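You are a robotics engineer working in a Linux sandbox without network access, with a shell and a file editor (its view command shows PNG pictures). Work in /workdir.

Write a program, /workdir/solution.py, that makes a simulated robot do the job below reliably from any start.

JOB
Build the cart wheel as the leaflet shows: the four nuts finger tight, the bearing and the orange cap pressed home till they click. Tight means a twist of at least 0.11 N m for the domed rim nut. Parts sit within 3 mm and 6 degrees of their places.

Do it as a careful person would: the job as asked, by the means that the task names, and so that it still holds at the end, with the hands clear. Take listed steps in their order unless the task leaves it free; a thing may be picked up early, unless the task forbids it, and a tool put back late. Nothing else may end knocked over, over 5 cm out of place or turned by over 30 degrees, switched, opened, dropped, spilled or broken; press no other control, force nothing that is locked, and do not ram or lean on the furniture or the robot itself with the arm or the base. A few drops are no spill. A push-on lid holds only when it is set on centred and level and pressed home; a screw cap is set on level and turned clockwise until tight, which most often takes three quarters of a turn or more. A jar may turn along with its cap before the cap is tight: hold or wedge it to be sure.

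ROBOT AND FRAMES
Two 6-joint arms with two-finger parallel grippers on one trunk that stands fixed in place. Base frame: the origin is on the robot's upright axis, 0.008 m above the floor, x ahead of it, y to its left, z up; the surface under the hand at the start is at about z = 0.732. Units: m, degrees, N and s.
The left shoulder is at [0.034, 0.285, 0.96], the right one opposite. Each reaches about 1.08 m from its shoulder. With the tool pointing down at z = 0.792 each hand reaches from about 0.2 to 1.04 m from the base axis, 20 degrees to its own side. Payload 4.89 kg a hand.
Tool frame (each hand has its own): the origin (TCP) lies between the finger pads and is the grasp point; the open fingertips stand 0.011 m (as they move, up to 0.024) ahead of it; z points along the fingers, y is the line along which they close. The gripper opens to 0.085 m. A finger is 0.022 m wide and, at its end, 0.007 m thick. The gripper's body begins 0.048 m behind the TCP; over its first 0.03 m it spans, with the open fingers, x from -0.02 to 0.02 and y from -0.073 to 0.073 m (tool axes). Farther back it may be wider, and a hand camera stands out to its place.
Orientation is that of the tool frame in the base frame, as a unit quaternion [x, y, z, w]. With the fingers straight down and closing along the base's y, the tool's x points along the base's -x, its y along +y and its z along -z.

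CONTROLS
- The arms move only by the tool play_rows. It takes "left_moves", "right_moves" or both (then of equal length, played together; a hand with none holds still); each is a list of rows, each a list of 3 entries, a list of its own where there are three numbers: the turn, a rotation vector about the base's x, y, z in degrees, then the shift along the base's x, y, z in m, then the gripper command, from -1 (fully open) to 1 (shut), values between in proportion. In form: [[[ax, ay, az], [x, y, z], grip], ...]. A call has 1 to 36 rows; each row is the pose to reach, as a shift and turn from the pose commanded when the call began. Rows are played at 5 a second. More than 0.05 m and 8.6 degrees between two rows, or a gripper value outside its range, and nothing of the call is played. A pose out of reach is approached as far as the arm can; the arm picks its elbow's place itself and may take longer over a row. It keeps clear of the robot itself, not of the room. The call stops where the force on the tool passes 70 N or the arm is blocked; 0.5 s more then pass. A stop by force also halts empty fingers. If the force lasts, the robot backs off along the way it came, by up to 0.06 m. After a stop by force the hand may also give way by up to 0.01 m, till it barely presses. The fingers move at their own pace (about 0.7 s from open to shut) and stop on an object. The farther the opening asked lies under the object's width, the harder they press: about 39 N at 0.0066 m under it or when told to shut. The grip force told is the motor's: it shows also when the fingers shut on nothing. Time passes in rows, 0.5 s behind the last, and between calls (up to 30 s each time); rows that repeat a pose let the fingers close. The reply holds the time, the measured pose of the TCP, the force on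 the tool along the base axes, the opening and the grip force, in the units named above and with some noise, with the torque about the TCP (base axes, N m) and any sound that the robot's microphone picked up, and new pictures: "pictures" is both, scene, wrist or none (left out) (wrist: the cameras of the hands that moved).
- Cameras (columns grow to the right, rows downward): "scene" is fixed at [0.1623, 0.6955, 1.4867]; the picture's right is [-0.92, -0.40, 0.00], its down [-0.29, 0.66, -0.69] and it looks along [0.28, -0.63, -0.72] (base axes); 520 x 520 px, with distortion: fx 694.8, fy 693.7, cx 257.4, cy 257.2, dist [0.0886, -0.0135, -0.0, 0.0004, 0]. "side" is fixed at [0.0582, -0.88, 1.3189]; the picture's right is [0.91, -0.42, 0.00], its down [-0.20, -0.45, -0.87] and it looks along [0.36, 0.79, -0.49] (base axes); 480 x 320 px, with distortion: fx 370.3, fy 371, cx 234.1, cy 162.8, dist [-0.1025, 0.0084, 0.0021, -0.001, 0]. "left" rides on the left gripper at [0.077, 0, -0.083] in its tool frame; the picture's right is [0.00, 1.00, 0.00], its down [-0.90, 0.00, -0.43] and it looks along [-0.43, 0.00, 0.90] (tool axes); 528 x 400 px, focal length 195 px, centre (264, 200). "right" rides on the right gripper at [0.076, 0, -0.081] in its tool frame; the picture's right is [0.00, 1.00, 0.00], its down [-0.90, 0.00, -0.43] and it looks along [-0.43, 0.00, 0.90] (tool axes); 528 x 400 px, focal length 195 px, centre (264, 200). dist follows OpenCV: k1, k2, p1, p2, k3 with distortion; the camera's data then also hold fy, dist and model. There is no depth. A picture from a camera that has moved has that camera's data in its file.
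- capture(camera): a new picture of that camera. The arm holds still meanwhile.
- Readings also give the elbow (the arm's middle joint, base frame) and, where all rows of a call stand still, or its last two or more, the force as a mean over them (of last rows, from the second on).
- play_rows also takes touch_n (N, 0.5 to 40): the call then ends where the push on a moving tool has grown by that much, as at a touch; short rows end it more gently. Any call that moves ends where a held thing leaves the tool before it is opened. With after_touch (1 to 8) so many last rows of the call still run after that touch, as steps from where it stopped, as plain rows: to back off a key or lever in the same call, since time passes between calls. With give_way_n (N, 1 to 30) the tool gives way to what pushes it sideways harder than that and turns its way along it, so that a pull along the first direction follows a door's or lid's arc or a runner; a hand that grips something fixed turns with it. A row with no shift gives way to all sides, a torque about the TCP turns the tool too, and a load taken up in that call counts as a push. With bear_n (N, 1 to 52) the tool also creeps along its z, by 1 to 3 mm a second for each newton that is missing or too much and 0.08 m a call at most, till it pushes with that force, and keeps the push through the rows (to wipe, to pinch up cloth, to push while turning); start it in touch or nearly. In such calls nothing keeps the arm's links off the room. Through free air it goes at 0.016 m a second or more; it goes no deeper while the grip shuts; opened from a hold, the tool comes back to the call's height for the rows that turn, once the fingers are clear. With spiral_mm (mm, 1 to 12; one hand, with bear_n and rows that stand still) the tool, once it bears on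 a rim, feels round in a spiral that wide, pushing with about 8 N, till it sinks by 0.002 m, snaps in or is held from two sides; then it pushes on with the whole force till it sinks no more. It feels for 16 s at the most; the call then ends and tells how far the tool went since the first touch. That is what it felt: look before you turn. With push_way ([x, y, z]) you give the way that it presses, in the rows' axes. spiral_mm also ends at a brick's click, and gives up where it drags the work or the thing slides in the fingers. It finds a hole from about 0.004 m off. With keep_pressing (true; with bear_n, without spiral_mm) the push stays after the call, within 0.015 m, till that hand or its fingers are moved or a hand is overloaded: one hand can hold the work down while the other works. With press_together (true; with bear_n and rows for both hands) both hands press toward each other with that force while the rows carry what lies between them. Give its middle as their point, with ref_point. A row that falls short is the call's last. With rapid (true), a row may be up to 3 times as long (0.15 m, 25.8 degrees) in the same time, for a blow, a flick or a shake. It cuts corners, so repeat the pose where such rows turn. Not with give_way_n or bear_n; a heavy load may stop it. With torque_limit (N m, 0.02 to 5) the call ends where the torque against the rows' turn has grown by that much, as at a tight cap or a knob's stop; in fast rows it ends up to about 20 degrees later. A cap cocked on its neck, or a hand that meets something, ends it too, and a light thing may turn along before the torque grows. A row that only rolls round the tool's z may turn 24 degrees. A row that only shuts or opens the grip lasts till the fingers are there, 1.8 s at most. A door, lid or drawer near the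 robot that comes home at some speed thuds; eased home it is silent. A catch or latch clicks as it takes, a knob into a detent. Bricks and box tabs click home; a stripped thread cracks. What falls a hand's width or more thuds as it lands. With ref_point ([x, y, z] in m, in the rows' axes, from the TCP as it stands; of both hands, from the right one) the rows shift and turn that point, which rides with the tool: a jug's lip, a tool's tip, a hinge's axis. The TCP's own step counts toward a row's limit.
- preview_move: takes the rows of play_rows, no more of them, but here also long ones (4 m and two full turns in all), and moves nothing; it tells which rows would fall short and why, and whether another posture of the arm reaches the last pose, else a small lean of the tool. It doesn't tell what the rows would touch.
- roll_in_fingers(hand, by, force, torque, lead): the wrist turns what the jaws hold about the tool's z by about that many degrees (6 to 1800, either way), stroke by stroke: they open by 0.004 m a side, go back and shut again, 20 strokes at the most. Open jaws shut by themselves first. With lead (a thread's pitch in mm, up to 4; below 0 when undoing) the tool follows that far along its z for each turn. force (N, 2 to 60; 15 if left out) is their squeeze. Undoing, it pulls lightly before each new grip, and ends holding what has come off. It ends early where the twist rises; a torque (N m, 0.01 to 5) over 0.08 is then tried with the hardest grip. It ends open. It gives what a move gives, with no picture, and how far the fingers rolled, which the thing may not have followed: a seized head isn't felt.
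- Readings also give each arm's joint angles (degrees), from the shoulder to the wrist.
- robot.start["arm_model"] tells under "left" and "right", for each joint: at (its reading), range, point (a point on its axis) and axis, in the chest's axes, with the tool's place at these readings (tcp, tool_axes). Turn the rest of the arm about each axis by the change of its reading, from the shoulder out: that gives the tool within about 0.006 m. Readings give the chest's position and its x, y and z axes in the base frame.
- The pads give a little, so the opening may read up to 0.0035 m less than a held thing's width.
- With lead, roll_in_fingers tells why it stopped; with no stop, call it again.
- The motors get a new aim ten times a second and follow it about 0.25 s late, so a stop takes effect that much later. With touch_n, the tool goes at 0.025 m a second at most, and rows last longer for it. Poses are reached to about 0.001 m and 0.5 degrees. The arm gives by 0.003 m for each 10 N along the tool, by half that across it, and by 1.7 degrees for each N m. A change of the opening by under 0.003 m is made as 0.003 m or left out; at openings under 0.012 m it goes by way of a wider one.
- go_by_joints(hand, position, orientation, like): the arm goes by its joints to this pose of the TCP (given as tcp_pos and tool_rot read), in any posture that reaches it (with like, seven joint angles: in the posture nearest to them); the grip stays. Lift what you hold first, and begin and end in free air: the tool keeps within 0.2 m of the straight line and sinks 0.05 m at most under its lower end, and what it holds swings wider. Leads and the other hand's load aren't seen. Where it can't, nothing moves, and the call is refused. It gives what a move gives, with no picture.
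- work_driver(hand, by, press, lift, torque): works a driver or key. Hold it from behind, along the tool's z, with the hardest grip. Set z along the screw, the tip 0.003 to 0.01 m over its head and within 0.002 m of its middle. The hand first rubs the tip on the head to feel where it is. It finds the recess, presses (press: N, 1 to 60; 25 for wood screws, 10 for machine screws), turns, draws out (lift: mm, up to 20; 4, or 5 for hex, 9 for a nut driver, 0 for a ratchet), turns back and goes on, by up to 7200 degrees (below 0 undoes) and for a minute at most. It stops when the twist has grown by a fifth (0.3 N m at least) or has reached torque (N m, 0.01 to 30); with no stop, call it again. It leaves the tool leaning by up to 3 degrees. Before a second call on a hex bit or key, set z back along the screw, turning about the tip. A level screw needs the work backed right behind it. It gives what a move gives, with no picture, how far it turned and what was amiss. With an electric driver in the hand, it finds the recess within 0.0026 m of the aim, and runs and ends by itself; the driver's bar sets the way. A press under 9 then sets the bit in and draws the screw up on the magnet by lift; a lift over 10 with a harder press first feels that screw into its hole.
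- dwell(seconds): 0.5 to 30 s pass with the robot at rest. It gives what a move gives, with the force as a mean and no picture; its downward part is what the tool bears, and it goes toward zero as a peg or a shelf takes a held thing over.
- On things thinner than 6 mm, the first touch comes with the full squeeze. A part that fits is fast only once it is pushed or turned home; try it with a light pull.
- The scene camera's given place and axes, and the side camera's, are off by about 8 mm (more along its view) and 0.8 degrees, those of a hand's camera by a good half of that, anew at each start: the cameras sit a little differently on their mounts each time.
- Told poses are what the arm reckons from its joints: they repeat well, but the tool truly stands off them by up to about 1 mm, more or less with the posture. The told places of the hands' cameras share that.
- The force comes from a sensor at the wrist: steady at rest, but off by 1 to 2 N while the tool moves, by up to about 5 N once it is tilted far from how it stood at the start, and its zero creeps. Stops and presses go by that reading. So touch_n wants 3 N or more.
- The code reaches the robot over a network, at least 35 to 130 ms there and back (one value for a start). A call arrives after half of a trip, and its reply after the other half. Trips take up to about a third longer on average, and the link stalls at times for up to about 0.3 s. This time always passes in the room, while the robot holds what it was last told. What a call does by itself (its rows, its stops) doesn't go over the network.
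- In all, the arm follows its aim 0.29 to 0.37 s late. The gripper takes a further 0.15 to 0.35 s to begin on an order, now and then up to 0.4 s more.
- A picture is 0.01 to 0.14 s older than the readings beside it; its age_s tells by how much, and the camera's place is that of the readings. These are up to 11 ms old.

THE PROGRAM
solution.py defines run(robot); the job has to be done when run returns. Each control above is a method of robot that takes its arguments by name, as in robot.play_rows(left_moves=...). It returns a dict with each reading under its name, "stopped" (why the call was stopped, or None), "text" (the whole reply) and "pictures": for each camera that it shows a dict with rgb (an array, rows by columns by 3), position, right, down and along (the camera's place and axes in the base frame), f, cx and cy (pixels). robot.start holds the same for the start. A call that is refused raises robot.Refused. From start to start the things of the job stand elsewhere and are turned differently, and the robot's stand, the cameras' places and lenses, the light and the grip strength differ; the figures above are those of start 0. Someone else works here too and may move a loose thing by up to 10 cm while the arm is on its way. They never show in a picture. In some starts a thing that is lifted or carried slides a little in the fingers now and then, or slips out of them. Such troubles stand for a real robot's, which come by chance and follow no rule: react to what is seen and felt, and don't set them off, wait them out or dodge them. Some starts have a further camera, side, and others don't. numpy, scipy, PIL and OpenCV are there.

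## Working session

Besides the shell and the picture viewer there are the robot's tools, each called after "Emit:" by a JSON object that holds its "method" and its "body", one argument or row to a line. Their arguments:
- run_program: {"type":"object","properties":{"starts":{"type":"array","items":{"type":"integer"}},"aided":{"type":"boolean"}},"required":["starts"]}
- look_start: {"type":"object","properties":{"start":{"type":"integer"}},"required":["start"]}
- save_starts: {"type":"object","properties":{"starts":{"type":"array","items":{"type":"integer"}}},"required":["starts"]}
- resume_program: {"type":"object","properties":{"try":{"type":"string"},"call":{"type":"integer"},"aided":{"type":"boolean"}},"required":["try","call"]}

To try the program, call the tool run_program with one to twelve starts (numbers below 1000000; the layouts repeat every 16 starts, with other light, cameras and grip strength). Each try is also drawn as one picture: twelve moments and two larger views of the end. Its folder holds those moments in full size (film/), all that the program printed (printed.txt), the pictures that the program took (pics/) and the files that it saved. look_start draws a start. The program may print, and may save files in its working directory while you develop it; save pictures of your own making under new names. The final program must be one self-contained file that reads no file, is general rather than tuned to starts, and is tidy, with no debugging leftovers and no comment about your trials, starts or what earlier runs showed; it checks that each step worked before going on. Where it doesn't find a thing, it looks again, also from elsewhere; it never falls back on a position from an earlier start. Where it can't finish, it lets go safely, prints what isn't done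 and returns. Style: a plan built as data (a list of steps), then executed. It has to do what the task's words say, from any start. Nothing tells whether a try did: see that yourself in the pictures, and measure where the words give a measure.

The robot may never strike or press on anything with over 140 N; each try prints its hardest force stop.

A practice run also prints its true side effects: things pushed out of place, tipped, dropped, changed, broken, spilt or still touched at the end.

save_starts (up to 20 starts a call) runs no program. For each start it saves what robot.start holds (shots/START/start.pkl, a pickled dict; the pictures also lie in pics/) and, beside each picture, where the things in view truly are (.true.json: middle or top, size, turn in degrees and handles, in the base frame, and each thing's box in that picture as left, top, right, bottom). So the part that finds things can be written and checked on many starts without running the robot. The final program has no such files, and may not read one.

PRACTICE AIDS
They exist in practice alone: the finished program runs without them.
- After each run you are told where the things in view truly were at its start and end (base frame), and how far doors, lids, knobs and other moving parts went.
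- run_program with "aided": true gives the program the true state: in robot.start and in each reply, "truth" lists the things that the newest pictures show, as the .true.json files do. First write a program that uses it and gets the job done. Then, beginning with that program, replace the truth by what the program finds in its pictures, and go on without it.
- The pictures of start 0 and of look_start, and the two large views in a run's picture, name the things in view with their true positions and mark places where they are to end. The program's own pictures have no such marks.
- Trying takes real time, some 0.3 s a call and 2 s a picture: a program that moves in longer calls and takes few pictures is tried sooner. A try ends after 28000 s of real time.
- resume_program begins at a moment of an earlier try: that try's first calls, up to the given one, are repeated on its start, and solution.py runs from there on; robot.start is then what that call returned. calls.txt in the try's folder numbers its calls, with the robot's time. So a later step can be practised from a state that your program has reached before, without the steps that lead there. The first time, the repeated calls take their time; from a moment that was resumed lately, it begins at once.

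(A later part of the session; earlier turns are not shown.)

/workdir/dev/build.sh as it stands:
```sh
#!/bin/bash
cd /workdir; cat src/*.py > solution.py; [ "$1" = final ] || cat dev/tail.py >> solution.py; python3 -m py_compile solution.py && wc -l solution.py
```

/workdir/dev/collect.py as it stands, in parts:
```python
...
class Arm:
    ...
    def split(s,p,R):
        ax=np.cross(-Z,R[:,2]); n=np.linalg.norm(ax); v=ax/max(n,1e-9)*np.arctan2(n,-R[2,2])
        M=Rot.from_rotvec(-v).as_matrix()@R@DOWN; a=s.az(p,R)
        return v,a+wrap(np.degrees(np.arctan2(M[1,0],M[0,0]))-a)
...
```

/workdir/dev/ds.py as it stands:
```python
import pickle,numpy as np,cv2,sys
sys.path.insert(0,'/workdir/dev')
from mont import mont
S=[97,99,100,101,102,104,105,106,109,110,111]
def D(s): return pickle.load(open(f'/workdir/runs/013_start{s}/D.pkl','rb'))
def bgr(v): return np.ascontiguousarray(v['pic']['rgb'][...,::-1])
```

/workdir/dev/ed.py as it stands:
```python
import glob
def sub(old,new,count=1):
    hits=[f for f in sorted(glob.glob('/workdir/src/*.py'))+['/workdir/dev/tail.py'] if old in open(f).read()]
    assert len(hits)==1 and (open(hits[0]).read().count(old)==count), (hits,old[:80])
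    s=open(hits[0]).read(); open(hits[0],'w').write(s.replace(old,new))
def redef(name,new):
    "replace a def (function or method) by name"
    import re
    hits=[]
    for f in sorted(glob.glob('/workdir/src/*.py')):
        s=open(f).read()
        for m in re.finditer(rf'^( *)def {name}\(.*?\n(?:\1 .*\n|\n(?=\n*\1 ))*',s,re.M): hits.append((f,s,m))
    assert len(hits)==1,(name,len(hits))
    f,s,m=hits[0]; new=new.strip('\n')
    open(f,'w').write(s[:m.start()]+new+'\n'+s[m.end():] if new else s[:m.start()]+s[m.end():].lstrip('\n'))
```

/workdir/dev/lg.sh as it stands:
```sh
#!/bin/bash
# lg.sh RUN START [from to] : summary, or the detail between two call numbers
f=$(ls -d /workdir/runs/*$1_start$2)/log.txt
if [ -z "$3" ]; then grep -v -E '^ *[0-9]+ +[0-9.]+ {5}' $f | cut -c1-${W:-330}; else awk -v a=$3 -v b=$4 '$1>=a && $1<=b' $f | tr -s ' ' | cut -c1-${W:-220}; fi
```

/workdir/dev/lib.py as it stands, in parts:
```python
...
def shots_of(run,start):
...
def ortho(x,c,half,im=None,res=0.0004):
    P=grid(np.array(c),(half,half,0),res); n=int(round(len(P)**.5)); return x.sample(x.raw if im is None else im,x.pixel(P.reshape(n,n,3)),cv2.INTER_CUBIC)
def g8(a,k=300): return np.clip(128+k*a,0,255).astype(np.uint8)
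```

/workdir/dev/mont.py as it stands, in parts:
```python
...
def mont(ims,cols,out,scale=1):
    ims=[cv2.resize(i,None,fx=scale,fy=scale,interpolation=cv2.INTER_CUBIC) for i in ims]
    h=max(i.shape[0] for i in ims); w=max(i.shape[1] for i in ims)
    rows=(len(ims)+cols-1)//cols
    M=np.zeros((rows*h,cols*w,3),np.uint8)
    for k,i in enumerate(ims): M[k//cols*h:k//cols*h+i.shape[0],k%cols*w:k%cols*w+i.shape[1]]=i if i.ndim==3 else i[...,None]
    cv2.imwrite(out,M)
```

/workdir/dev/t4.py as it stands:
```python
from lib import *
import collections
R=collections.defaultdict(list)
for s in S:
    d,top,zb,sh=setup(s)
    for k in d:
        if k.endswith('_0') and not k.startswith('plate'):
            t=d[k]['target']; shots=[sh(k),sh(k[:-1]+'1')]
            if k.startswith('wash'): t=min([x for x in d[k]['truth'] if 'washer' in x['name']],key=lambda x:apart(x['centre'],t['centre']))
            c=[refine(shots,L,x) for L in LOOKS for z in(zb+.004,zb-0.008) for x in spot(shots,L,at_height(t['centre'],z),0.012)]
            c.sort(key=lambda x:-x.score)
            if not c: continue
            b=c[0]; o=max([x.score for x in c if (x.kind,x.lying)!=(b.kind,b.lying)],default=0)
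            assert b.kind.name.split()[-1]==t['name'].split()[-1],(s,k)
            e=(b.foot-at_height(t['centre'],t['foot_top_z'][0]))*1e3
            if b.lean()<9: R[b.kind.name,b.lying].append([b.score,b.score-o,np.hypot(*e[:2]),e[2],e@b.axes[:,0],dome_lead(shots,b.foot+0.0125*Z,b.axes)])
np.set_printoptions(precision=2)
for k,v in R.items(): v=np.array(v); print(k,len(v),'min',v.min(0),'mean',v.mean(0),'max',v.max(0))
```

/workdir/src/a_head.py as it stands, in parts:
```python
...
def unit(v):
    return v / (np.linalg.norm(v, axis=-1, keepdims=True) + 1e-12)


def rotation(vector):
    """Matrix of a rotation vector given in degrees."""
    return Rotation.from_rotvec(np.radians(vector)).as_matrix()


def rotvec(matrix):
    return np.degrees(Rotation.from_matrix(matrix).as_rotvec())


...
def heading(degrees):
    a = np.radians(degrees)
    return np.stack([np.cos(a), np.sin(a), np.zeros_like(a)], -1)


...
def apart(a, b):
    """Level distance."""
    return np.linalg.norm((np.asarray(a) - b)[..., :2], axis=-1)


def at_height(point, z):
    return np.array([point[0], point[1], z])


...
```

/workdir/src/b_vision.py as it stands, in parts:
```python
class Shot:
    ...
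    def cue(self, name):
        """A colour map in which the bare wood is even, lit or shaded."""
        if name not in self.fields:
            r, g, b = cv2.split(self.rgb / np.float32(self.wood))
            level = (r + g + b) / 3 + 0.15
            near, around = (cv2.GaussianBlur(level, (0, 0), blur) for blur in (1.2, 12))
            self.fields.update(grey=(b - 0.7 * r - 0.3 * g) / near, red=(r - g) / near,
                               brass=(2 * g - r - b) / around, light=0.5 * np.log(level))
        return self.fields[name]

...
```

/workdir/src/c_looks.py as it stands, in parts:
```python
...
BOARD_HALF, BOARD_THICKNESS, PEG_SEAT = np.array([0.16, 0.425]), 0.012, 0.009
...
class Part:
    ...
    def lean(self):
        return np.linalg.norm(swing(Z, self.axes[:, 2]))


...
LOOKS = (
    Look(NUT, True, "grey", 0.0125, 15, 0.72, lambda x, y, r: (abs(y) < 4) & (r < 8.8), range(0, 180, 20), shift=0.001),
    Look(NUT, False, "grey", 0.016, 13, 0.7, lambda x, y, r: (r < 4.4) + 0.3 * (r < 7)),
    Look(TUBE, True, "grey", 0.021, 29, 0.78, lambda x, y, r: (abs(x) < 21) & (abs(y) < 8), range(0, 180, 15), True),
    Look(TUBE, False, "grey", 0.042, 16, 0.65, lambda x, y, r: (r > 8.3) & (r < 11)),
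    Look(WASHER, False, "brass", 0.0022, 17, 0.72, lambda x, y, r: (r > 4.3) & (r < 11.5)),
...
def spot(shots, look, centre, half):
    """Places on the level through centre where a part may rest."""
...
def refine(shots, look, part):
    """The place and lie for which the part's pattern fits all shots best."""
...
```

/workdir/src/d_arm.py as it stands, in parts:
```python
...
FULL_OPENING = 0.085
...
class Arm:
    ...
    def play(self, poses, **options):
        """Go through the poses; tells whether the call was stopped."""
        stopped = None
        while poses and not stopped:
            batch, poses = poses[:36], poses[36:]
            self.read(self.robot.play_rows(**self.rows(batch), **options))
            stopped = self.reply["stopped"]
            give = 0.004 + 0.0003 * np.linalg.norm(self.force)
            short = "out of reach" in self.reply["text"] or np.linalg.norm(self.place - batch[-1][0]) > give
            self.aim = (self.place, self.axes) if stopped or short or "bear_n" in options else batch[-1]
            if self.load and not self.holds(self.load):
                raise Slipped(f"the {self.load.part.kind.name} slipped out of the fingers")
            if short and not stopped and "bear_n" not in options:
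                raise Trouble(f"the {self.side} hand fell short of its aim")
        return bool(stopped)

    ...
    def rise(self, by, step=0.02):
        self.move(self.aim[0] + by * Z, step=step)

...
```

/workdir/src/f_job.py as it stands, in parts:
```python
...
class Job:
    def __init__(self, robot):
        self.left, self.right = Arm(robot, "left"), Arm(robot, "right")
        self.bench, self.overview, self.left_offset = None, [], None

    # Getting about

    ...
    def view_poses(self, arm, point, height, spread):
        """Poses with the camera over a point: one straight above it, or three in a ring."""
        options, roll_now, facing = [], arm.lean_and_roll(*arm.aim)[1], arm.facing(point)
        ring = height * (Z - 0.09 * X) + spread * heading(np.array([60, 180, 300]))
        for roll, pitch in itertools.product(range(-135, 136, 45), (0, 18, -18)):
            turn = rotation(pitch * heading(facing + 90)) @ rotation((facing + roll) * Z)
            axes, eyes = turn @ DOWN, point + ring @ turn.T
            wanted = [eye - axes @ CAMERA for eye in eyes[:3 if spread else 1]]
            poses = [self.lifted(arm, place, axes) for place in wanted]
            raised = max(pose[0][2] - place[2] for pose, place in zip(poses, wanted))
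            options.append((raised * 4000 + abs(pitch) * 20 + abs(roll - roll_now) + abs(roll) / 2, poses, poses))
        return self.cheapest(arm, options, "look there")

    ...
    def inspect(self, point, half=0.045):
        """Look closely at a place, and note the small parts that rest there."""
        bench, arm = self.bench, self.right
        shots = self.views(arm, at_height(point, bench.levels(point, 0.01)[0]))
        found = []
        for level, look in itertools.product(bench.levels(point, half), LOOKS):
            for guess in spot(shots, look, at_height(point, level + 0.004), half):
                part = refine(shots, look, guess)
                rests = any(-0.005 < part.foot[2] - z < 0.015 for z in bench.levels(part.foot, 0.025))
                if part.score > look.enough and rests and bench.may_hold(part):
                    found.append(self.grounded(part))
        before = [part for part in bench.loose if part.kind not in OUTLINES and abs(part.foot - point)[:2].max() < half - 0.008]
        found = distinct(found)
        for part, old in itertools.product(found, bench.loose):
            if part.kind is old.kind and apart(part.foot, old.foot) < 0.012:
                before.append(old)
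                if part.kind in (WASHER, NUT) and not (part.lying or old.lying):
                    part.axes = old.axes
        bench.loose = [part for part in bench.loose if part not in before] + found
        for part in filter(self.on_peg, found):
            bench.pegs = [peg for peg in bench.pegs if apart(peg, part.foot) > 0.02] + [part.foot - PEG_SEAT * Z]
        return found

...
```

```bash
cd /workdir; W=150 dev/lg.sh 023 104 | tail -n +23 | head -40; W=150 dev/lg.sh 023 97 | tail -n +23 | grep -v choose_grasp | head -48
```

```text
 119  191.2   measure_wheel [509.  -12.5 742.2] 47.5 err [ 0.  -0.5  0.2] -0.5
 123  196.6   find_big <plate [  61. -248.   -1.] lean=4 s=0.63 err=[-1.1 -1.8 -0.7] dyaw=136 tilt=0>
 124  196.6   choose_grasp rough=False lean=4 roll=67 open=60
 134  219.8   insert 20.5 of 20.3
 136  222.4 STEP measure_wheel
 140  227.0   measure_wheel [509.4 -12.4 742.2] 47.9 err [ 0.4 -0.4  0.2] -0.1
 140  227.0 STEP fit_washer 0
 144  232.3   inspect <washer [-126.  -82.    0.] lean=0 s=0.87 err=[ 2.  -0.4 -8.8] dyaw=113 tilt=0>
 145  232.3   choose_grasp rough=True lean=0 roll=13 open=28
 169  266.9   inspect <washer [-124.  -82.    0.] lean=0 s=0.88 err=[ 2.2 -0.1 -8.8] dyaw=-67 tilt=0>
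 170  266.9   choose_grasp rough=True lean=0 roll=13 open=28
 176  277.9 TROUBLE fit_washer the right hand fell short of its aim
 176  277.9 STEP recover
 176  277.9 STEP fit_washer 0
 178  280.9 TROUBLE fit_washer the right hand fell short of its aim
 178  280.9 STEP recover
 178  280.9 STEP fit_washer 0
 182  285.7   inspect <washer [-128.  105.    9.] lean=0 s=0.85 err=[-0.5 -0.4  0.2] dyaw=113 tilt=0>
 183  285.7   choose_grasp rough=False lean=0 roll=70 open=28
 193  303.0   insert 7.5 of 7.2
 195  305.3 STEP fit_washer 1
 199  310.8   inspect <washer [101. 159.   0.] lean=0 s=0.76 err=[ 0.3 -0.5  0.2] dyaw=112 tilt=0>
 200  310.8   choose_grasp rough=True lean=0 roll=18 open=28
 206  322.5 TROUBLE fit_washer the right hand fell short of its aim
 206  322.5 STEP recover
 206  322.5 STEP fit_washer 1
 208  325.2 TROUBLE fit_washer the right hand fell short of its aim
 208  325.2 STEP recover
 208  325.2 STEP fit_washer 1
 212  330.0   inspect <washer [102. 159.   0.] lean=0 s=0.82 err=[ 0.1 -0.8  0.2] dyaw=115 tilt=0>
 213  330.0   choose_grasp rough=True lean=0 roll=3 open=28
 219  341.5 TROUBLE fit_washer the right hand fell short of its aim
 219  341.5 STEP recover
 219  341.5 STEP fit_washer 1
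 221  344.0 TROUBLE fit_washer the right hand fell short of its aim
 221  344.0 STEP recover
 221  344.0 STEP fit_washer 1
 225  348.8   inspect <washer [102. 158.   0.] lean=0 s=0.79 err=[-0.2 -0.4  0.2] dyaw=113 tilt=0>
 226  348.8   choose_grasp rough=True lean=0 roll=3 open=28
 232  360.8 TROUBLE fit_washer the right hand fell short of its aim
 119  196.9   measure_wheel [517.6  30.5 747.7] 50.6 err [-0.4 -0.5 -0.3] -0.4
 123  202.5   find_big <plate [  62. -245.    0.] lean=0 s=0.63 err=[ 0.  -0.2 -0.3] dyaw=135 tilt=0>
 134  221.5   insert 19.3 of 20.3
 136  224.2 STEP measure_wheel
 140  229.1   measure_wheel [518.   30.7 747.7] 50.1 err [-0.  -0.3 -0.3] -0.9
 140  229.1 STEP fit_washer 0
 144  234.5   inspect <washer [-126.  -82.    0.] lean=0 s=0.80 err=[ 1.8 -0.2 -9.3] dyaw=112 tilt=0>
 169  271.7   inspect <washer [-126.  -82.    0.] lean=0 s=0.83 err=[ 3.  -0.4 -9.3] dyaw=-57 tilt=0>
 194  308.1   inspect <washer [-125.  -81.    0.] lean=0 s=0.85 err=[ 3.  -0.9 -9.3] dyaw=-68 tilt=0>
 219  344.4   inspect <washer [-124.  -82.    0.] lean=0 s=0.87 err=[ 2.9 -0.4 -9.3] dyaw=-67 tilt=0>
 244  381.2   inspect <washer [-146.  -80.    9.] lean=0 s=0.78 err=[-1.1  0.4  8.7] dyaw=68 tilt=0>
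 249  388.9 TROUBLE fit_washer the fingers met something on their way to the washer
 249  388.9 STEP recover
 249  388.9 STEP fit_washer 0
 253  394.1   inspect <washer [-146.  -81.    0.] lean=0 s=0.89 err=[-0.4 -0.4 -0.3] dyaw=68 tilt=0>
 258  400.7 TROUBLE fit_washer the fingers met something on their way to the washer
 258  400.7 STEP recover
 258  400.7 STEP fit_washer 0
 262  406.7   inspect <washer [-128.  105.    9.] lean=0 s=0.88 err=[ 0.1  0.5 -0.3] dyaw=112 tilt=0>
 273  428.6   insert 6.8 of 7.2
 275  431.1 STEP fit_washer 1
 279  436.7   inspect <washer [120. 140.   0.] lean=0 s=0.87 err=[-0.1 -0.  -0.3] dyaw=113 tilt=0>
 304  473.9   inspect <washer [-129.  106.    9.] lean=0 s=0.92 err=[-0.2  0.4 -0.3] dyaw=-23 tilt=0>
 315  494.0   insert 7.0 of 7.2
 317  496.5 STEP fit_washer 2
 321  502.2   inspect 
 323  504.3   survey <nut lying [ -80. -160.    0.] 0.00> <washer [-120.  180.    0.] 0.00> <nut lying [-137.  -81.    0.] 0.68>
 327  510.1   inspect 
 329  512.0   survey <washer [-119.  181.    4.] 0.80>
 331  514.4   survey 
 335  520.0   inspect 
 337  521.9   survey <washer [-119.  181.    4.] 0.81>
 349  537.1   survey <nut lying [-210. -265.  -12.] 0.66>
 353  543.8   inspect <washer [-119.  180.    0.] lean=0 s=0.73 err=[ 1.5 -0.1 -0.3] dyaw=85 tilt=0>
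 378  581.5   inspect 
 380  583.5   survey <washer [-118.  178.    4.] 0.93>
 382  585.4   survey 
 386  590.6   inspect <washer [-119.  180.    0.] lean=0 s=0.95 err=[-0.3  0.1 -0.3] dyaw=95 tilt=0>
 393  601.5 TROUBLE fit_washer the right hand fell short of its aim
 393  601.5 STEP recover
 393  601.5 STEP fit_washer 2
 395  603.7 TROUBLE fit_washer the right hand fell short of its aim
 395  603.7 STEP recover
 395  603.7 STEP fit_washer 2
 399  608.7   inspect <washer [-119.  179.    0.] lean=0 s=0.94 err=[ 0.5 -0.3 -0.3] dyaw=98 tilt=0>
 424  645.7   inspect <washer [-128.  106.    9.] lean=0 s=0.93 err=[ 0.   0.5 -0.3] dyaw=-34 tilt=0>
 435  663.1   insert 7.1 of 7.2
 437  665.8 STEP fit_washer 3
```

```bash
cd /workdir/dev; cat > t9.py <<'EOF'
from lib import *
ims=[]
for run,s,ns,loc in (('023',97,(142,143,144),(-128,-81,11)),('023',97,(319,320,321),(-119,180,2)),('023',104,(142,143,144),(-128,-81,11)),('023',104,(197,198,199),(101,159,2))):
    G=shots_of(run,s)
    for n in ns:
        x=G(n); c=x.b[0]+rotation((x.b[1]-45)*Z)@np.array(loc)/1e3
        ims.append(ortho(x,c,0.03))
    for n in ns:
        x=G(n); ims.append(ortho(x,c,0.03,g8(x.cue('brass'))))
mont(ims,6,'/tmp/a.png')
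cv2.imwrite('/tmp/b.png',shots_of('023',97)(142).raw)
EOF
python3 t9.py
```

```text
(no output)
```

View /tmp/a.png

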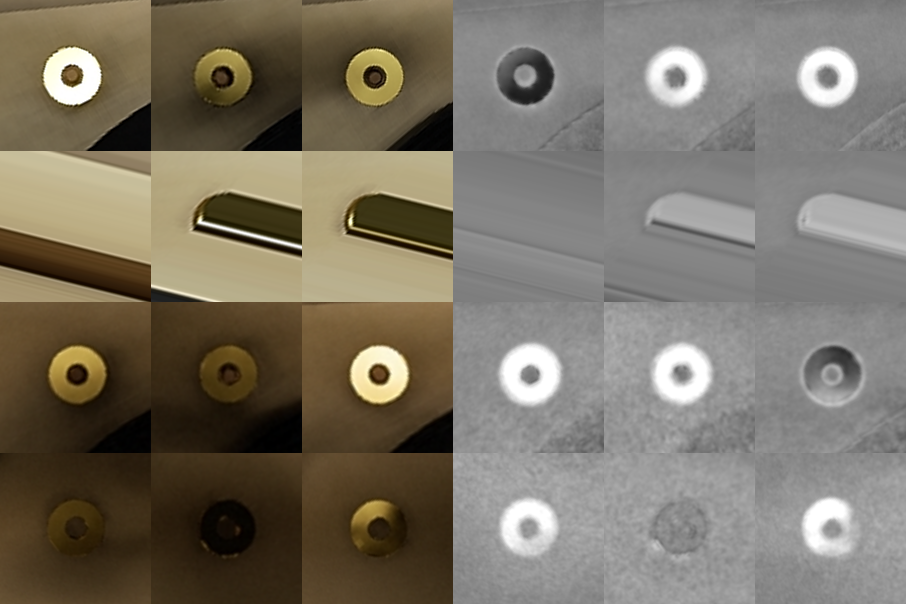

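```bash
cd /workdir/dev; cat > t10.py <<'EOF'
from lib import *
import collections,re
R=collections.defaultdict(list)
only=sys.argv[2] if len(sys.argv)>2 else ''
for run in sys.argv[1].split(','):
  for f in sorted(glob.glob(f'/workdir/runs/{run}_start*')):
    s=f.split('start')[-1]; G=shots_of(run,s)
    for l in open(f+'/log.txt'):
        if '  inspect' not in l: continue
        n=int(l.split()[0]); shots=[G(k) for k in sorted(G) if k<=n][-3:] if 0 else [G(k) for k in sorted(k for k in G if k<=n)[-3:]]
        eye=np.mean([x.eye for x in shots],0); zb=shots[0].b[0][2]
        for t in shots[-1].truth:
            name=t['name'].split()[-1]
            if name in('nut','washer','tube','bearing','cap') and only in name and apart(t['centre'],eye)<0.045:
                c=[refine(shots,L,x) for L in LOOKS for z in(zb+.004,zb-0.008) for x in spot(shots,L,at_height(t['centre'],z),0.012)]
                c.sort(key=lambda x:-x.score)
                if not c or c[0].kind.name.split()[-1]!=name: print('MISS',run,s,n,name,c and (c[0].kind.name,round(c[0].score,2))); continue
                b=c[0]; o=max([x.score for x in c if (x.kind,x.lying)!=(b.kind,b.lying)],default=0)
                if b.lying!=(50<t['tilt']<130): print('STANCE',run,s,n,name,t['tilt'],round(b.score,2),round(o,2)); continue
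                e=(b.foot-at_height(t['centre'],t['foot_top_z'][0]))*1e3
                if b.lean()<9: R[b.kind.name,b.lying].append([b.score,b.score-o,np.hypot(*e[:2]),e[2]])
np.set_printoptions(precision=2)
for k,v in R.items(): v=np.array(v); print(k,len(v),'min',v.min(0),'mean',v.mean(0),'max',v.max(0))
EOF
python3 t10.py 023 washer; python3 - <<'EOF'
from ed import *
sub("""            self.fields.update(grey=(b - 0.7 * r - 0.3 * g) / near, red=(r - g) / near,
                               brass=(2 * g - r - b) / around, light=0.5 * np.log(level))
""","""            light = np.log(level)
            contrast = light - (cv2.medianBlur(np.uint8(np.clip(50 * light + 128, 0, 255)), 61) - 128.0) / 50
            mirrored = np.where(abs(contrast) > 0.2, abs(contrast) - 0.2, -1)
            brass = np.float32(np.maximum((2 * g - r - b) / around, mirrored).clip(max=0.35))
            self.fields.update(grey=(b - 0.7 * r - 0.3 * g) / near, red=(r - g) / near, brass=brass, light=0.5 * light)
""")
EOF
python3 t10.py 023 washer; python3 t4.py | cut -c1-200
```

```text
MISS 023 104 37 washer ('nut', 0)
('washer', False) 26 min [  0.64   0.03   0.1  -10.35] mean [ 0.83  0.59  1.25 -1.11] max [ 0.95  0.94  4.49 13.91]
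MISS 023 104 37 washer ('nut', 0)
('washer', False) 26 min [ 0.8   0.05  0.15 -1.65] mean [0.92 0.68 0.49 0.11] max [0.96 0.96 1.48 3.3 ]
('nut', True) 43 min [ 0.88  0.06  0.04 -2.42 -1.28  1.79] mean [ 0.93  0.15  0.68 -0.14  0.04  3.78] max [0.96 0.24 1.8  4.62 1.8  6.2 ]
('washer', False) 22 min [ 0.82  0.82  0.3  -3.22 -1.63 -1.23] mean [ 0.86  0.86  0.88 -0.31 -0.23 -0.13] max [0.9  0.9  1.78 1.21 1.17 0.63]
('spacer tube', True) 1 min [ 0.93  0.13  1.63  0.06  0.09 -0.12] mean [ 0.93  0.13  1.63  0.06  0.09 -0.12] max [ 0.93  0.13  1.63  0.06  0.09 -0.12]
('cap', False) 9 min [ 0.95  0.95  0.03 -1.1  -0.94 -2.  ] mean [ 0.97  0.97  0.51  0.11 -0.   -0.25] max [0.98 0.98 0.99 1.24 0.53 0.76]
('spacer tube', False) 9 min [ 0.88  0.21  0.33  0.03 -0.76 -0.96] mean [ 0.91  0.51  0.63  0.42 -0.18  0.02] max [0.93 0.89 0.86 0.99 0.56 1.7 ]
('bearing', False) 9 min [ 0.95  0.95  0.34 -0.39 -1.76 -1.92] mean [ 0.96  0.96  0.73  0.12 -0.42  0.14] max [0.97 0.97 1.93 0.8  0.43 1.57]
('nut', False) 1 min [ 0.88  0.13  1.45 -0.33 -1.06 -0.81] mean [ 0.88  0.13  1.45 -0.33 -1.06 -0.81] max [ 0.88  0.13  1.45 -0.33 -1.06 -0.81]
```

```bash
cd /workdir/dev; python3 - <<'EOF'
from ed import *
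sub("""            mirrored = np.where(abs(contrast) > 0.2, abs(contrast) - 0.2, -1)
            brass = np.float32(np.maximum((2 * g - r - b) / around, mirrored).clip(max=0.35))
""","""            glare = np.where(contrast > 0.2, contrast - 0.2, -1)
            brass = np.float32(np.maximum((2 * g - r - b) / around, glare).clip(max=0.4))
""")
EOF
python3 t10.py 023 washer; python3 t4.py | grep wash| cut -c1-200
```

```text
MISS 023 104 37 washer ('nut', 0)
('washer', False) 26 min [ 0.78  0.07  0.15 -3.25] mean [0.91 0.67 0.45 0.02] max [0.97 0.97 0.88 2.23]
('washer', False) 22 min [ 0.92  0.92  0.19 -1.42 -1.51 -1.6 ] mean [ 0.94  0.94  0.8  -0.22 -0.19 -0.1 ] max [0.96 0.96 1.63 1.4  1.12 0.6 ]
```

```bash
cd /workdir/dev; python3 - <<'EOF'
from ed import *
sub("""            give = 0.004 + 0.0003 * np.linalg.norm(self.force)
""","""            give = 0.008 + 0.0005 * np.linalg.norm(self.force)
""")
sub("apart(peg, part.foot) > 0.02] + [part.foot - PEG_SEAT * Z]","apart(peg, part.foot) > 0.009] + [part.foot - PEG_SEAT * Z]")
sub("spread * heading(np.array([60, 180, 300]))","spread * heading(next(self.phases) + np.array([0, 120, 240]))")
sub("""        self.bench, self.overview, self.left_offset = None, [], None
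""","""        self.bench, self.overview, self.left_offset = None, [], None
        self.phases = itertools.count(60, 45)
""")
EOF
./build.sh
```

```text
1355 solution.py
```

Emit:
{"method": "run_program", "body": {
  "starts": [97,104],
  "aided": true
}}

```text
start 97: the program ran to its end; ended at 857 s after 613 calls; force stops 0; side effects: none; picture: runs/024_start97/film.png
truly, at the start (base frame, m): flat-free tyre middle [0.527, 0.362, 0.774], turned 14.0 degrees; rim face plate middle [0.603, -0.207, 0.755], turned -64.0 degrees; bearing spacer tube middle [0.434, -0.446, 0.746], turned 8.0 degrees; rim washer middle [0.38, 0.122, 0.758], turned -84.0 degrees; rim washer middle [0.386, 0.061, 0.758], turned -84.0 degrees; rim washer middle [0.392, -0.001, 0.758], turned -84.0 degrees; rim washer middle [0.398, -0.063, 0.758], turned -84.0 degrees; wheel bearing middle [0.665, -0.395, 0.749], turned 7.0 degrees; hub dust cap middle [0.512, -0.458, 0.742], turned 66.0 degrees; domed rim nut middle [0.377, -0.324, 0.742], turned 100.0 degrees; domed rim nut middle [0.401, -0.218, 0.754], turned 78.0 degrees; domed rim nut middle [0.453, -0.098, 0.754], turned -13.0 degrees; domed rim nut middle [0.41, -0.373, 0.754], turned 138.0 degrees; wheel rim middle [0.518, 0.03, 0.786], turned -84.0 degrees; cart wheel kit board middle [0.518, 0.03, 0.752], turned -84.0 degrees; cart wheel leaflet middle [0.825, 0.156, 0.869], turned -83.0 degrees
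truly, at the end (base frame, m): flat-free tyre middle [0.516, 0.03, 0.777], turned -83.0 degrees; rim face plate middle [0.518, 0.031, 0.811], turned -84.0 degrees; bearing spacer tube middle [0.434, -0.446, 0.746], turned 8.0 degrees; rim washer middle [0.476, 0.065, 0.808], turned -70.0 degrees; rim washer middle [0.483, -0.011, 0.808], turned 156.0 degrees; rim washer middle [0.56, -0.004, 0.808], turned -23.0 degrees; rim washer middle [0.552, 0.073, 0.808], turned -70.0 degrees; wheel bearing middle [0.665, -0.395, 0.749], turned 7.0 degrees; hub dust cap middle [0.512, -0.458, 0.742], turned 66.0 degrees; domed rim nut middle [0.377, -0.324, 0.742], turned 100.0 degrees; domed rim nut middle [0.436, -0.158, 0.756], turned -60.0 degrees; domed rim nut middle [0.552, 0.072, 0.817], turned 4.0 degrees; domed rim nut middle [0.41, -0.373, 0.754], turned 138.0 degrees
Not done: screw on nut 2; screw on nut 3; screw on nut 4; measure the hub; put in the spacer tube; press in the bearing; press on the cap; take the hands clear

start 104: the program ran to its end; ended at 790 s after 554 calls; force stops 0; side effects: none; picture: runs/024_start104/film.png
truly, at the start (base frame, m): flat-free tyre middle [0.435, 0.259, 0.768], turned -167.0 degrees; rim face plate middle [0.582, -0.255, 0.749], turned -68.0 degrees; bearing spacer tube middle [0.508, -0.394, 0.763], turned -76.0 degrees; rim washer middle [0.377, 0.087, 0.752], turned -88.0 degrees; rim washer middle [0.379, 0.025, 0.752], turned -88.0 degrees; rim washer middle [0.382, -0.037, 0.752], turned -88.0 degrees; rim washer middle [0.385, -0.099, 0.752], turned -88.0 degrees; wheel bearing middle [0.57, -0.477, 0.737], turned -158.0 degrees; hub dust cap middle [0.364, -0.312, 0.748], turned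 -38.0 degrees; domed rim nut middle [0.325, -0.116, 0.737], turned -118.0 degrees; domed rim nut middle [0.374, -0.371, 0.749], turned 46.0 degrees; domed rim nut middle [0.514, -0.12, 0.749], turned -136.0 degrees; domed rim nut middle [0.421, -0.462, 0.737], turned -87.0 degrees; wheel rim middle [0.509, -0.012, 0.78], turned -88.0 degrees; cart wheel leaflet middle [0.865, 0.0, 0.863], turned -79.0 degrees; cart wheel kit board middle [0.509, -0.012, 0.746], turned -88.0 degrees
truly, at the end (base frame, m): flat-free tyre middle [0.509, -0.012, 0.771], turned 115.0 degrees; rim face plate middle [0.509, -0.012, 0.805], turned -88.0 degrees; bearing spacer tube middle [0.508, -0.394, 0.763], turned -76.0 degrees; rim washer middle [0.546, 0.028, 0.802], turned -27.0 degrees; rim washer middle [0.601, 0.153, 0.743], turned -87.0 degrees; rim washer middle [0.472, -0.052, 0.802], turned -68.0 degrees; rim washer middle [0.469, 0.024, 0.802], turned -147.0 degrees; wheel bearing middle [0.57, -0.477, 0.737], turned -158.0 degrees; hub dust cap middle [0.364, -0.312, 0.748], turned -38.0 degrees; domed rim nut middle [0.325, -0.116, 0.737], turned -118.0 degrees; domed rim nut middle [0.374, -0.371, 0.749], turned 46.0 degrees; domed rim nut middle [0.439, -0.235, 0.749], turned -139.0 degrees; domed rim nut middle [0.421, -0.462, 0.737], turned -87.0 degrees
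Not done: put on washer 4; measure the studs; screw on nut 1; screw on nut 2; screw on nut 3; screw on nut 4; measure the hub; put in the spacer tube; press in the bearing; press on the cap; take the hands clear
```

```bash
cd /workdir; cat > dev/sm.sh <<'EOF'
#!/bin/bash
# sm.sh RUN START FROM [TO]: compact summary from a call number on
f=$(ls -d /workdir/runs/*$1_start$2)/log.txt
grep -v -E '^ *[0-9]+ +[0-9.]+ {5}' $f | grep -v "STEP recover" | awk -v a=$3 -v b=${4:-99999} '$1>=a && $1<=b {$2=""; print}' | tr -s ' ' | cut -c1-${W:-170}
EOF
chmod +x dev/sm.sh; dev/sm.sh 024 97 215 | grep -v choose_gr; echo; dev/sm.sh 024 104 215 | grep -v choose_gr | head -14;  grep -E "grip<pinch|rise" runs/024_start104/log.txt | awk '$1>215 && $1<330' | sed -E 's/^ *([0-9]+) +[0-9.]+ +(....).*F (\[[^]]*\]).*w=([^ ]*).*/\1\2 \4/' | tr '\n' ' '
```

```text
215 TROUBLE fit_washer the fingers did not get the washer
215 STEP fit_washer 2
219 inspect
221 survey <nut lying [ -80. -160. 0.] 0.00> <washer [120. 140. 0.] 0.00> <washer [-56. 144. 4.] 0.95> <tube lying [-225. 151. -12.] 0.73>
225 inspect <washer [120. 139. 0.] lean=0 s=0.90 err=[-0.1 -0.5 -0.2] dyaw=113 tilt=0>
241 TROUBLE fit_washer the fingers did not get the washer
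241 STEP fit_washer 2
245 inspect <washer [119. 140. 0.] lean=0 s=0.89 err=[-0.5 -0.3 -0.2] dyaw=113 tilt=0>
270 inspect <washer [-129. 105. 9.] lean=0 s=0.97 err=[-0.1 -0.2 -0.2] dyaw=-22 tilt=0>
281 insert 7.1 of 7.2
283 STEP fit_washer 3
287 inspect <washer [-54. 144. 0.] lean=0 s=0.93 err=[ 0.3 -0.3 -0.2] dyaw=85 tilt=0>
312 inspect
314 survey <washer [-53. 143. 4.] 0.91>
316 survey
320 inspect <washer [-52. 145. 0.] lean=0 s=0.93 err=[ 0.2 -0.1 -0.2] dyaw=83 tilt=0>
345 inspect <washer [-128. 105. 9.] lean=0 s=0.94 err=[ 0.5 -0.3 -0.2] dyaw=23 tilt=0>
356 insert 7.2 of 7.2
358 STEP measure_wheel
362 measure_wheel [517.7 30.6 747.8] 50.5 err [ 0.7 0.6 -0.2] -0.5
362 STEP fit_nut 0
366 inspect <nut lying [ -80. -160. 0.] lean=0 s=0.96 err=[ 0.2 0.3 -0.2] dyaw=-88 tilt=90>
382 inspect <nut [ -79. -183. 0.] lean=0 s=0.85 err=[-0.7 -0. -0.2] dyaw=-61 tilt=0>
393 insert 3.3 of 3.0
425 STEP fit_nut 2
429 inspect <nut lying [-139. -236. 0.] lean=0 s=0.95 err=[ 0.7 -0.1 -0.2] dyaw=-93 tilt=90>
505 inspect <nut [-117. -202. 0.] lean=0 s=0.85 err=[-0.2 -1. -0.2] dyaw=-59 tilt=0>
514 TROUBLE fit_nut the nut slipped out of the fingers
516 STEP fit_nut 2
520 inspect <nut [ -96. -158. 0.] lean=0 s=0.87 err=[ 0.2 -1.9 -0.2] dyaw=58 tilt=0>
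529 TROUBLE fit_nut the right hand finds no way to bring the nut to its seat
535 STEP fit_nut 2
539 inspect <nut [-101. -180. 0.] lean=0 s=0.80 err=[-0.3 -0.3 -0.2] dyaw=60 tilt=0>
548 TROUBLE fit_nut the right hand finds no way to bring the nut to its seat
554 STEP fit_nut 2
558 inspect <nut [-100. -180. 0.] lean=0 s=0.81 err=[-0.5 -0.4 -0.2] dyaw=60 tilt=0>
567 TROUBLE fit_nut the right hand finds no way to bring the nut to its seat
573 STEP fit_nut 2
577 inspect <nut [-100. -180. 0.] lean=0 s=0.81 err=[-0.5 -0.6 -0.2] dyaw=60 tilt=0>
586 TROUBLE fit_nut the right hand finds no way to bring the nut to its seat
592 STEP fit_nut 2
596 inspect <nut [-100. -180. 0.] lean=0 s=0.76 err=[-0.4 -0.2 -0.2] dyaw=60 tilt=0>
605 TROUBLE fit_nut the right hand finds no way to bring the nut to its seat
611 STEP hands_clear
613 END cpu=35

217 inspect <washer [-121. -159. 0.] lean=0 s=0.97 err=[-0.5 0.2 0.2] dyaw=88 tilt=0>
242 inspect
244 survey <washer [-121. -158. 4.] 0.94>
246 survey
250 inspect <washer [-121. -159. 0.] lean=0 s=0.92 err=[-0.6 -0. 0.2] dyaw=83 tilt=0>
275 inspect <washer [-128. -81. 9.] lean=0 s=0.97 err=[-0.3 0. 0.2] dyaw=-68 tilt=0>
286 insert 7.4 of 7.2
288 STEP fit_washer 3
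290 survey
302 survey <tube lying [-245. 81. -12.] 0.72> <nut lying [-36. -44. 58.] 0.69> <nut [-47. 39. 58.] 0.64>
332 survey <nut lying [-269. -108. -12.] 0.73>
332 TROUBLE fit_washer no washer is to be seen
332 STEP fit_washer 3
334 survey
222move 28.4/0 223grip 21.2/0 224grip 28.1/0 225grip 22.0/0 226grip 28.1/0 227grip 22.0/0 228grip 28.1/0 229grip 21.2/0 230grip 28.1/0 231grip 21.2/0 232move 21.2/0 238move 28.1/0 255move 28.1/0 256grip 21.2/2 257grip 28.1/0 258grip 22.0/0 259grip 28.1/0 260grip 22.0/0 261grip 28.1/0 262grip 22.0/0 263grip 28.1/0 264grip 21.2/1 265move 21.2/0 271move 28.1/0 281move 21.2/19 288move 32.5/0 
```

```bash
cd /workdir; dev/sm.sh 024 104 170 216 | grep -v choose_gr; W=140 dev/lg.sh 024 104 221 223; W=190 dev/lg.sh 024 97 367 378;  W=150 dev/lg.sh 024 97 384 398; W=150 dev/lg.sh 024 97 412 425; W=200 dev/lg.sh 024 97 437 440;  W=200 dev/lg.sh 024 97 508 514; W=200 dev/lg.sh 024 97 527 529
```

```text
172 insert 7.5 of 7.2
174 STEP fit_washer 2
178 inspect
180 survey <washer [-120. -160. 0.] 0.00> <nut lying [ -80. -220. 0.] 0.00> <nut [100. 159. 0.] 0.68>
184 inspect <washer [-120. -159. 0.] lean=0 s=0.90 err=[ 0. -0.1 0.2] dyaw=113 tilt=0>
209 inspect
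211 survey <washer [-121. -157. 4.] 0.94>
213 survey
 221 340.9 lower<take r 9 [-120.6 -159. 23.7] F [ 1. -0. 0.] Tz=0.01 w=28.1/0 the force on the tool changed by as much as was 
 222 341.7 move<rise r 1 [-120.6 -158.9 23.7] F [-0. -0. 8.] Tz=0.02 w=28.4/0 
 223 343.0 grip<pinch_lightly r 1 [-120.5 -158.5 24.1] F [-2. 1. 12.] Tz=0.01 w=21.2/0 
 367 560.4 choose_grasp rough=False lean=6 roll=63 open=24
 368 563.4 glide<travel r 8 [ -82.1 -166.9 51. ] F [-0. 0. 0.] Tz=0.01 w=24.4/0 
 369 564.7 glide<settle_at r 3 [ -82.1 -166.9 51.1] F [-0. 0. 0.] Tz=0.01 w=24.4/0 
 370 567.4 lower<take r 11 [ -81.8 -166.2 25.2] F [ 0. -0. 1.] Tz=0.02 w=24.4/0 the force on the tool changed by as much as was 
 371 568.3 move<rise r 1 [ -81.7 -166.3 25.2] F [-0. 0. 1.] Tz=0.01 w=24.4/0 
 372 569.8 grip<take r 1 [ -81.6 -166.3 25.5] F [-0. -0. 2.] Tz=0.0 w=14.8/36 
 373 571.1 move<rise r 3 [ -82. -166.2 34.5] F [-0. -0. -0.] Tz=-0.01 w=14.8/36 held[ 0.7 0.2 -1.2] tilt=90 
 375 576.4 glide<travel r 22 [ -77.1 -196.4 34.2] F [-1. -2. 4.] Tz=-0.29 w=14.8/36 held[ 1.1 0.1 -0.8] tilt=18 
 376 578.5 lower<put_down r 10 [ -76.2 -195.5 21.6] F [-1. -2. 4.] Tz=-0.27 w=14.8/35 held[ 0.7 0.2 -0.7] tilt=18 the force on the tool changed by as much as was 
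 377 579.8 grip<let_go r 1 [ -76.2 -195.5 21.7] F [-1. -2. 4.] Tz=-0.3 w=25.6/0 
 378 581.1 move<rise r 2 [ -76.3 -195.4 41.8] F [-1. -2. 3.] Tz=-0.27 w=25.6/0 
 384 589.9 glide<travel r 7 [ -79.7 -182.7 55.2] F [-0. -0. 0.] Tz=0.01 w=22.8/0 
 385 591.2 glide<settle_at r 3 [ -78.7 -182.6 55. ] F [-0. -0. -0.] Tz=0.02 w=22.8/0 
 386 594.3 lower<take r 13 [ -79.2 -182.9 24.2] F [-0. 0. 0.] Tz=0.01 w=22.8/0 the force on the tool changed by as much as was 
 387 595.2 move<rise r 1 [ -79.1 -183.1 26. ] F [ 0. -0. -0.] Tz=0.0 w=22.8/0 
 388 596.8 grip<take r 1 [ -79. -183.1 26. ] F [ 0. -0. -0.] Tz=-0.01 w=13.2/36 
 389 598.1 move<rise r 3 [ -79.2 -182.8 34.9] F [-0. -0. -1.] Tz=0.01 w=13.2/36 held[-0.6 -0.2 -0.3] tilt=0 
 391 604.1 glide<travel r 26 [ 37.9 38.3 105.4] F [-0. 0. -0.] Tz=0.02 w=13.2/36 held[-0. 0.2 -0.8] tilt=0 
 392 605.4 glide<settle_at r 3 [ 37.9 38.3 105.4] F [-0. 0. 0.] Tz=0.01 w=13.2/36 held[ 0.1 -0.8 -0.8] tilt=0 
 393 607.7 lower<insert r 7 [37.8 37.9 94.3] F [-0. -0. 0.] Tz=0.03 w=12.8/35 held[ 0. -0.2 -0.9] tilt=0 the force on the tool changed by as much as w
 393 607.7 insert 3.3 of 3.0
 394 611.0 twist<screw_down r 13 [37.7 38.1 93.1] F [-0. 0. -0.] Tz=0.03 w=12.8/36 held[ 0. 0.2 -1.1] tilt=0 
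 395 612.4 grip<let_go r 1 [37.7 38.1 93.2] F [-0. 0. 0.] Tz=0.01 w=21.2/0 
 396 615.9 twist<screw_down r 13 [38. 38.6 93.3] F [-1. -0. 0.] Tz=0.01 w=21.2/0 
 397 617.4 grip<screw_down r 1 [38.1 38. 93.3] F [-0. -3. -0.] Tz=0.0 w=12.8/36 held[-0.2 -0.1 -0.9] tilt=0 
 398 620.9 twist<screw_down r 13 [37.8 38.4 92.4] F [-0. -0. -0.] Tz=0.01 w=12.8/36 held[-0.2 0.3 -0.8] tilt=0 
 412 654.3 twist<screw_down r 13 [37.7 38.5 89.3] F [-0. 0. -0.] Tz=0.0 w=21.2/0 
 413 655.8 grip<screw_down r 1 [37.8 38.1 89.4] F [ 0. -2. -0.] Tz=0.0 w=12.8/36 held[ 0.1 0.1 -0.8] tilt=0 
 414 659.2 twist<screw_down r 13 [37.8 38.1 88.6] F [-0. -0. -1.] Tz=0.02 w=12.8/36 held[ 0.1 0.2 -0.6] tilt=0 
 415 660.9 grip<let_go r 1 [37.8 38.2 88.6] F [-0. -0. -1.] Tz=0.01 w=21.2/0 
 416 664.2 twist<screw_down r 13 [37.8 38.2 88.7] F [-0. -0. -0.] Tz=0.01 w=21.2/0 
 417 665.6 grip<screw_down r 1 [37.8 38. 88.7] F [ 0. -1. 0.] Tz=0.01 w=12.8/36 held[ 0.2 -0.1 -0.5] tilt=0 
 418 669.1 twist<screw_down r 13 [37.8 38.1 87.5] F [ 0. -0. -0.] Tz=0.02 w=12.8/36 held[ 0.1 0.2 -0.7] tilt=0 
 419 670.9 grip<let_go r 1 [37.8 38.1 87.5] F [-0. 0. -1.] Tz=0.01 w=21.2/0 
 420 674.4 twist<screw_down r 13 [37.8 38.1 87.6] F [-0. -0. -1.] Tz=0.02 w=21.2/0 
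 421 676.1 grip<screw_down r 1 [37.7 37.9 87.5] F [-1. -1. -1.] Tz=0.02 w=12.8/36 held[ 0.2 -0.1 -0.7] tilt=0 
 422 677.5 twist<screw_down r 13 [37.4 38.4 87.3] F [-1. 1. -1.] Tz=-0.18 w=13.2/36 held[ 0.5 -0.3 0.1] tilt=0 the torque grew by the amount asked; th
 423 678.5 twist<screw_down r 1 [37.5 38.2 87.3] F [-0. -0. -1.] Tz=0.2 w=13.2/35 held[ 0.4 -0.3 0.1] tilt=0 
 424 679.8 grip<let_go r 1 [37.5 38.2 87.3] F [-0. -0. -1.] Tz=0.01 w=23.2/0 
 425 680.9 move<rise r 2 [ 37.6 38.4 117.5] F [-0. -0. -1.] Tz=0.0 w=23.2/0 
 425 680.9 STEP fit_nut 2
 437 697.3 preview right hand would fall short: row 6, 7, 8 (row 6: joint 6 at its end (1 is at the shoulder); short by 0.003 m and 146.0 degrees; an
 438 697.3 preview right hand would fall short: row 6, 7, 8 (row 6: joint 6 at its end (1 is at the shoulder); short by 0.002 m and 146.0 degrees; an
 439 697.3 preview right hand would fall short: row 6, 7, 8 (row 6: joint 6 at its end (1 is at the shoulder); short by 0.004 m and 146.0 degrees; an
 440 697.3 preview right hand would fall short: row 6, 7, 8 (row 6: joint 6 at its end (1 is at the shoulder); short by 0.003 m and 145.0 degrees; an
 508 719.9 glide<settle_at r 3 [-116.9 -202.4 55.3] F [-0. -0. -0.] Tz=0.02 w=22.8/0 
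 509 723.0 lower<take r 13 [-117.2 -202.4 24.1] F [-0. -0. -0.] Tz=0.01 w=22.8/0 the force on the tool changed by as much as was 
 510 723.9 move<rise r 1 [-117. -202.4 25.9] F [-0. -0. -0.] Tz=0.02 w=22.8/0 
 511 725.2 grip<take r 1 [-117. -202.4 25.8] F [-0. -0. -0.] Tz=0.0 w=12.8/36 
 512 726.6 move<rise r 3 [-117.2 -202.3 34.9] F [-1. -0. -2.] Tz=0.01 w=12.8/36 held[-0.8 0.8 -1.3] tilt=0 
 514 729.0 glide<travel r 19 [ -80.3 -126.5 97.9] F [ 0. -0. -1.] Tz=0.01 w=0.0/29 held[29.3 14.7 72. ] tilt=0 the held thing left the tool; the commanded pose 
 514 729.0 TROUBLE fit_nut the nut slipped out of the fingers
 514 729.0 STEP recover
 527 748.0 move<rise r 3 [ -95.9 -158.2 34.8] F [-1. -0. -1.] Tz=0.01 w=12.8/35 held[ 0.5 0.1 -0.4] tilt=0 
 528 748.0 preview right hand would fall short: row 5, 6 (row 5: joint 6 at its end (1 is at the shoulder); short by 0.004 m and 30.0 degrees; anothe
 529 748.0 preview right hand would fall short: row 5, 6 (row 5: joint 6 at its end (1 is at the shoulder); short by 0.003 m and 25.0 degrees; anothe
 529 748.0 TROUBLE fit_nut the right hand finds no way to bring the nut to its seat
 529 748.0 STEP recover
```

```bash
cd /workdir/dev; python3 - <<'EOF'
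from ed import *
redef("rows",'''
    def rows(self, poses):
        grip = float(np.clip(1 - 2 * self.opening / FULL_OPENING, -1, 1))
        rows, last = [], np.zeros(3)
        for place, axes in poses:
            turn = rotvec(axes @ self.aim[1].T)
            last = min(turn, turn - 360 * unit(turn), key=lambda turn: np.linalg.norm(turn - last))
            rows.append([last.tolist(), (place - self.aim[0]).tolist(), grip])
        return {f"{self.side}_moves": rows}
''')
redef("pinch_lightly",'''
    def pinch_lightly(self, arm, opening):
        """A firm grip squeezes out a washer that lies flat: find the opening that barely holds it."""
        arm.rise(-0.003)
        aim = 0.0212
        for _ in range(7):
            arm.grip(aim)
            if 0.8 < arm.squeeze < 4.5:
                return
            aim += (arm.squeeze - 2.5) / 7000
            arm.grip(opening)
''')
EOF
cat > t9.py <<'EOF'
from lib import *
ims=[]
for run,s,ns,loc in (('024',104,(176,177,178,180),(100,160,2)),('024',97,(217,218,219,221),(-55,144,2))):
    G=shots_of(run,s)
    for n in ns:
        x=G(n); c=x.b[0]+rotation((x.b[1]-45)*Z)@np.array(loc)/1e3
        ims.append(ortho(x,c,0.025))
    for n in ns:
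        x=G(n); ims.append(ortho(x,c,0.025,g8(x.cue('brass'))))
mont(ims,8,'/tmp/a.png')
EOF
python3 t9.py; W=150 ./lg.sh 024 97 186 216 | grep -v "grip<pinch"
```

```text
 186 295.8 lower<take r 7 [-128.5 104. 28.2] F [-1. -0. 0.] Tz=0.0 w=28.4/0 
 187 297.3 grip<take r 1 [-128.5 104. 28.4] F [-0. -0. 0.] Tz=0.01 w=21.2/21 
 188 298.6 move<rise r 3 [-128.2 104.6 37.2] F [-0. 0. -1.] Tz=0.0 w=21.2/21 held[-0.7 0.1 -0.1] tilt=0 
 190 301.6 glide<travel r 11 [-38. 39.2 99. ] F [-0. 0. 0.] Tz=0.02 w=21.2/22 held[-0.3 0.3 0.7] tilt=0 
 191 302.9 glide<settle_at r 3 [-37.9 39. 97.7] F [-0. -0. -0.] Tz=0.02 w=21.2/20 held[-0.6 0.1 0.4] tilt=0 
 192 304.7 lower<insert r 7 [-37.9 38.9 91. ] F [-1. -0. 0.] Tz=0.01 w=21.2/21 held[-0.6 0. -0.3] tilt=0 the force on the tool changed by as much as w
 193 309.2 insert<fit_washer r 4 [-38.4 38.2 83.2] F [-1. -0. 0.] Tz=0.01 w=21.2/21 held[-0.3 -0.1 -0.1] tilt=0 the right tool went since the first to
 193 309.2 insert 7.1 of 7.2
 194 310.6 grip<let_go r 1 [-38.5 38.2 83.2] F [-1. -0. -0.] Tz=0.0 w=32.4/0 
 195 311.7 move<rise r 2 [-38.5 38.1 112.7] F [-1. -0. -1.] Tz=0.0 w=32.4/0 
 195 311.7 STEP fit_washer 2
 197 314.3 glide<travel r 9 [-181.1 195.8 75.7] F [-0. -0. -1.] Tz=0.0 w=32.4/0 PIC
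 198 315.9 glide<travel r 4 [-133.3 224.6 74.8] F [-1. -1. -1.] Tz=0.01 w=32.4/0 PIC
 199 317.4 glide<travel r 4 [-182.6 251.7 76.1] F [ 0. -0. -0.] Tz=0.01 w=32.4/0 PIC
 199 317.4 inspect <washer [-121. 180. 0.] lean=0 s=0.96 err=[ 0.7 -0. -0.2] dyaw=113 tilt=0>
 200 317.4 choose_grasp rough=True lean=0 roll=66 open=28
 201 320.5 glide<travel r 8 [-120.4 179.6 40. ] F [-0. 0. -0.] Tz=0.0 w=28.4/0 
 202 321.8 glide<settle_at r 3 [-120.4 179.7 40.1] F [-1. -0. -0.] Tz=0.0 w=28.4/0 
 203 324.3 lower<take r 9 [-121. 180.4 23.4] F [-0. -0. 1.] Tz=0.01 w=28.4/0 the force on the tool changed by as much as was 
 204 325.2 move<rise r 1 [-120.9 180.4 23.4] F [-1. -1. 7.] Tz=0.01 w=28.4/1 
 214 338.6 grip<take r 1 [-120.5 180.5 24.1] F [-1. 0. -0.] Tz=0.01 w=27.6/0 
 215 339.5 move<rise r 1 [-121.1 179.8 36.1] F [-0. -0. -1.] Tz=-0.01 w=27.6/0 
 215 339.5 TROUBLE fit_washer the fingers did not get the washer
 215 339.5 STEP recover
 215 339.5 STEP fit_washer 2
```

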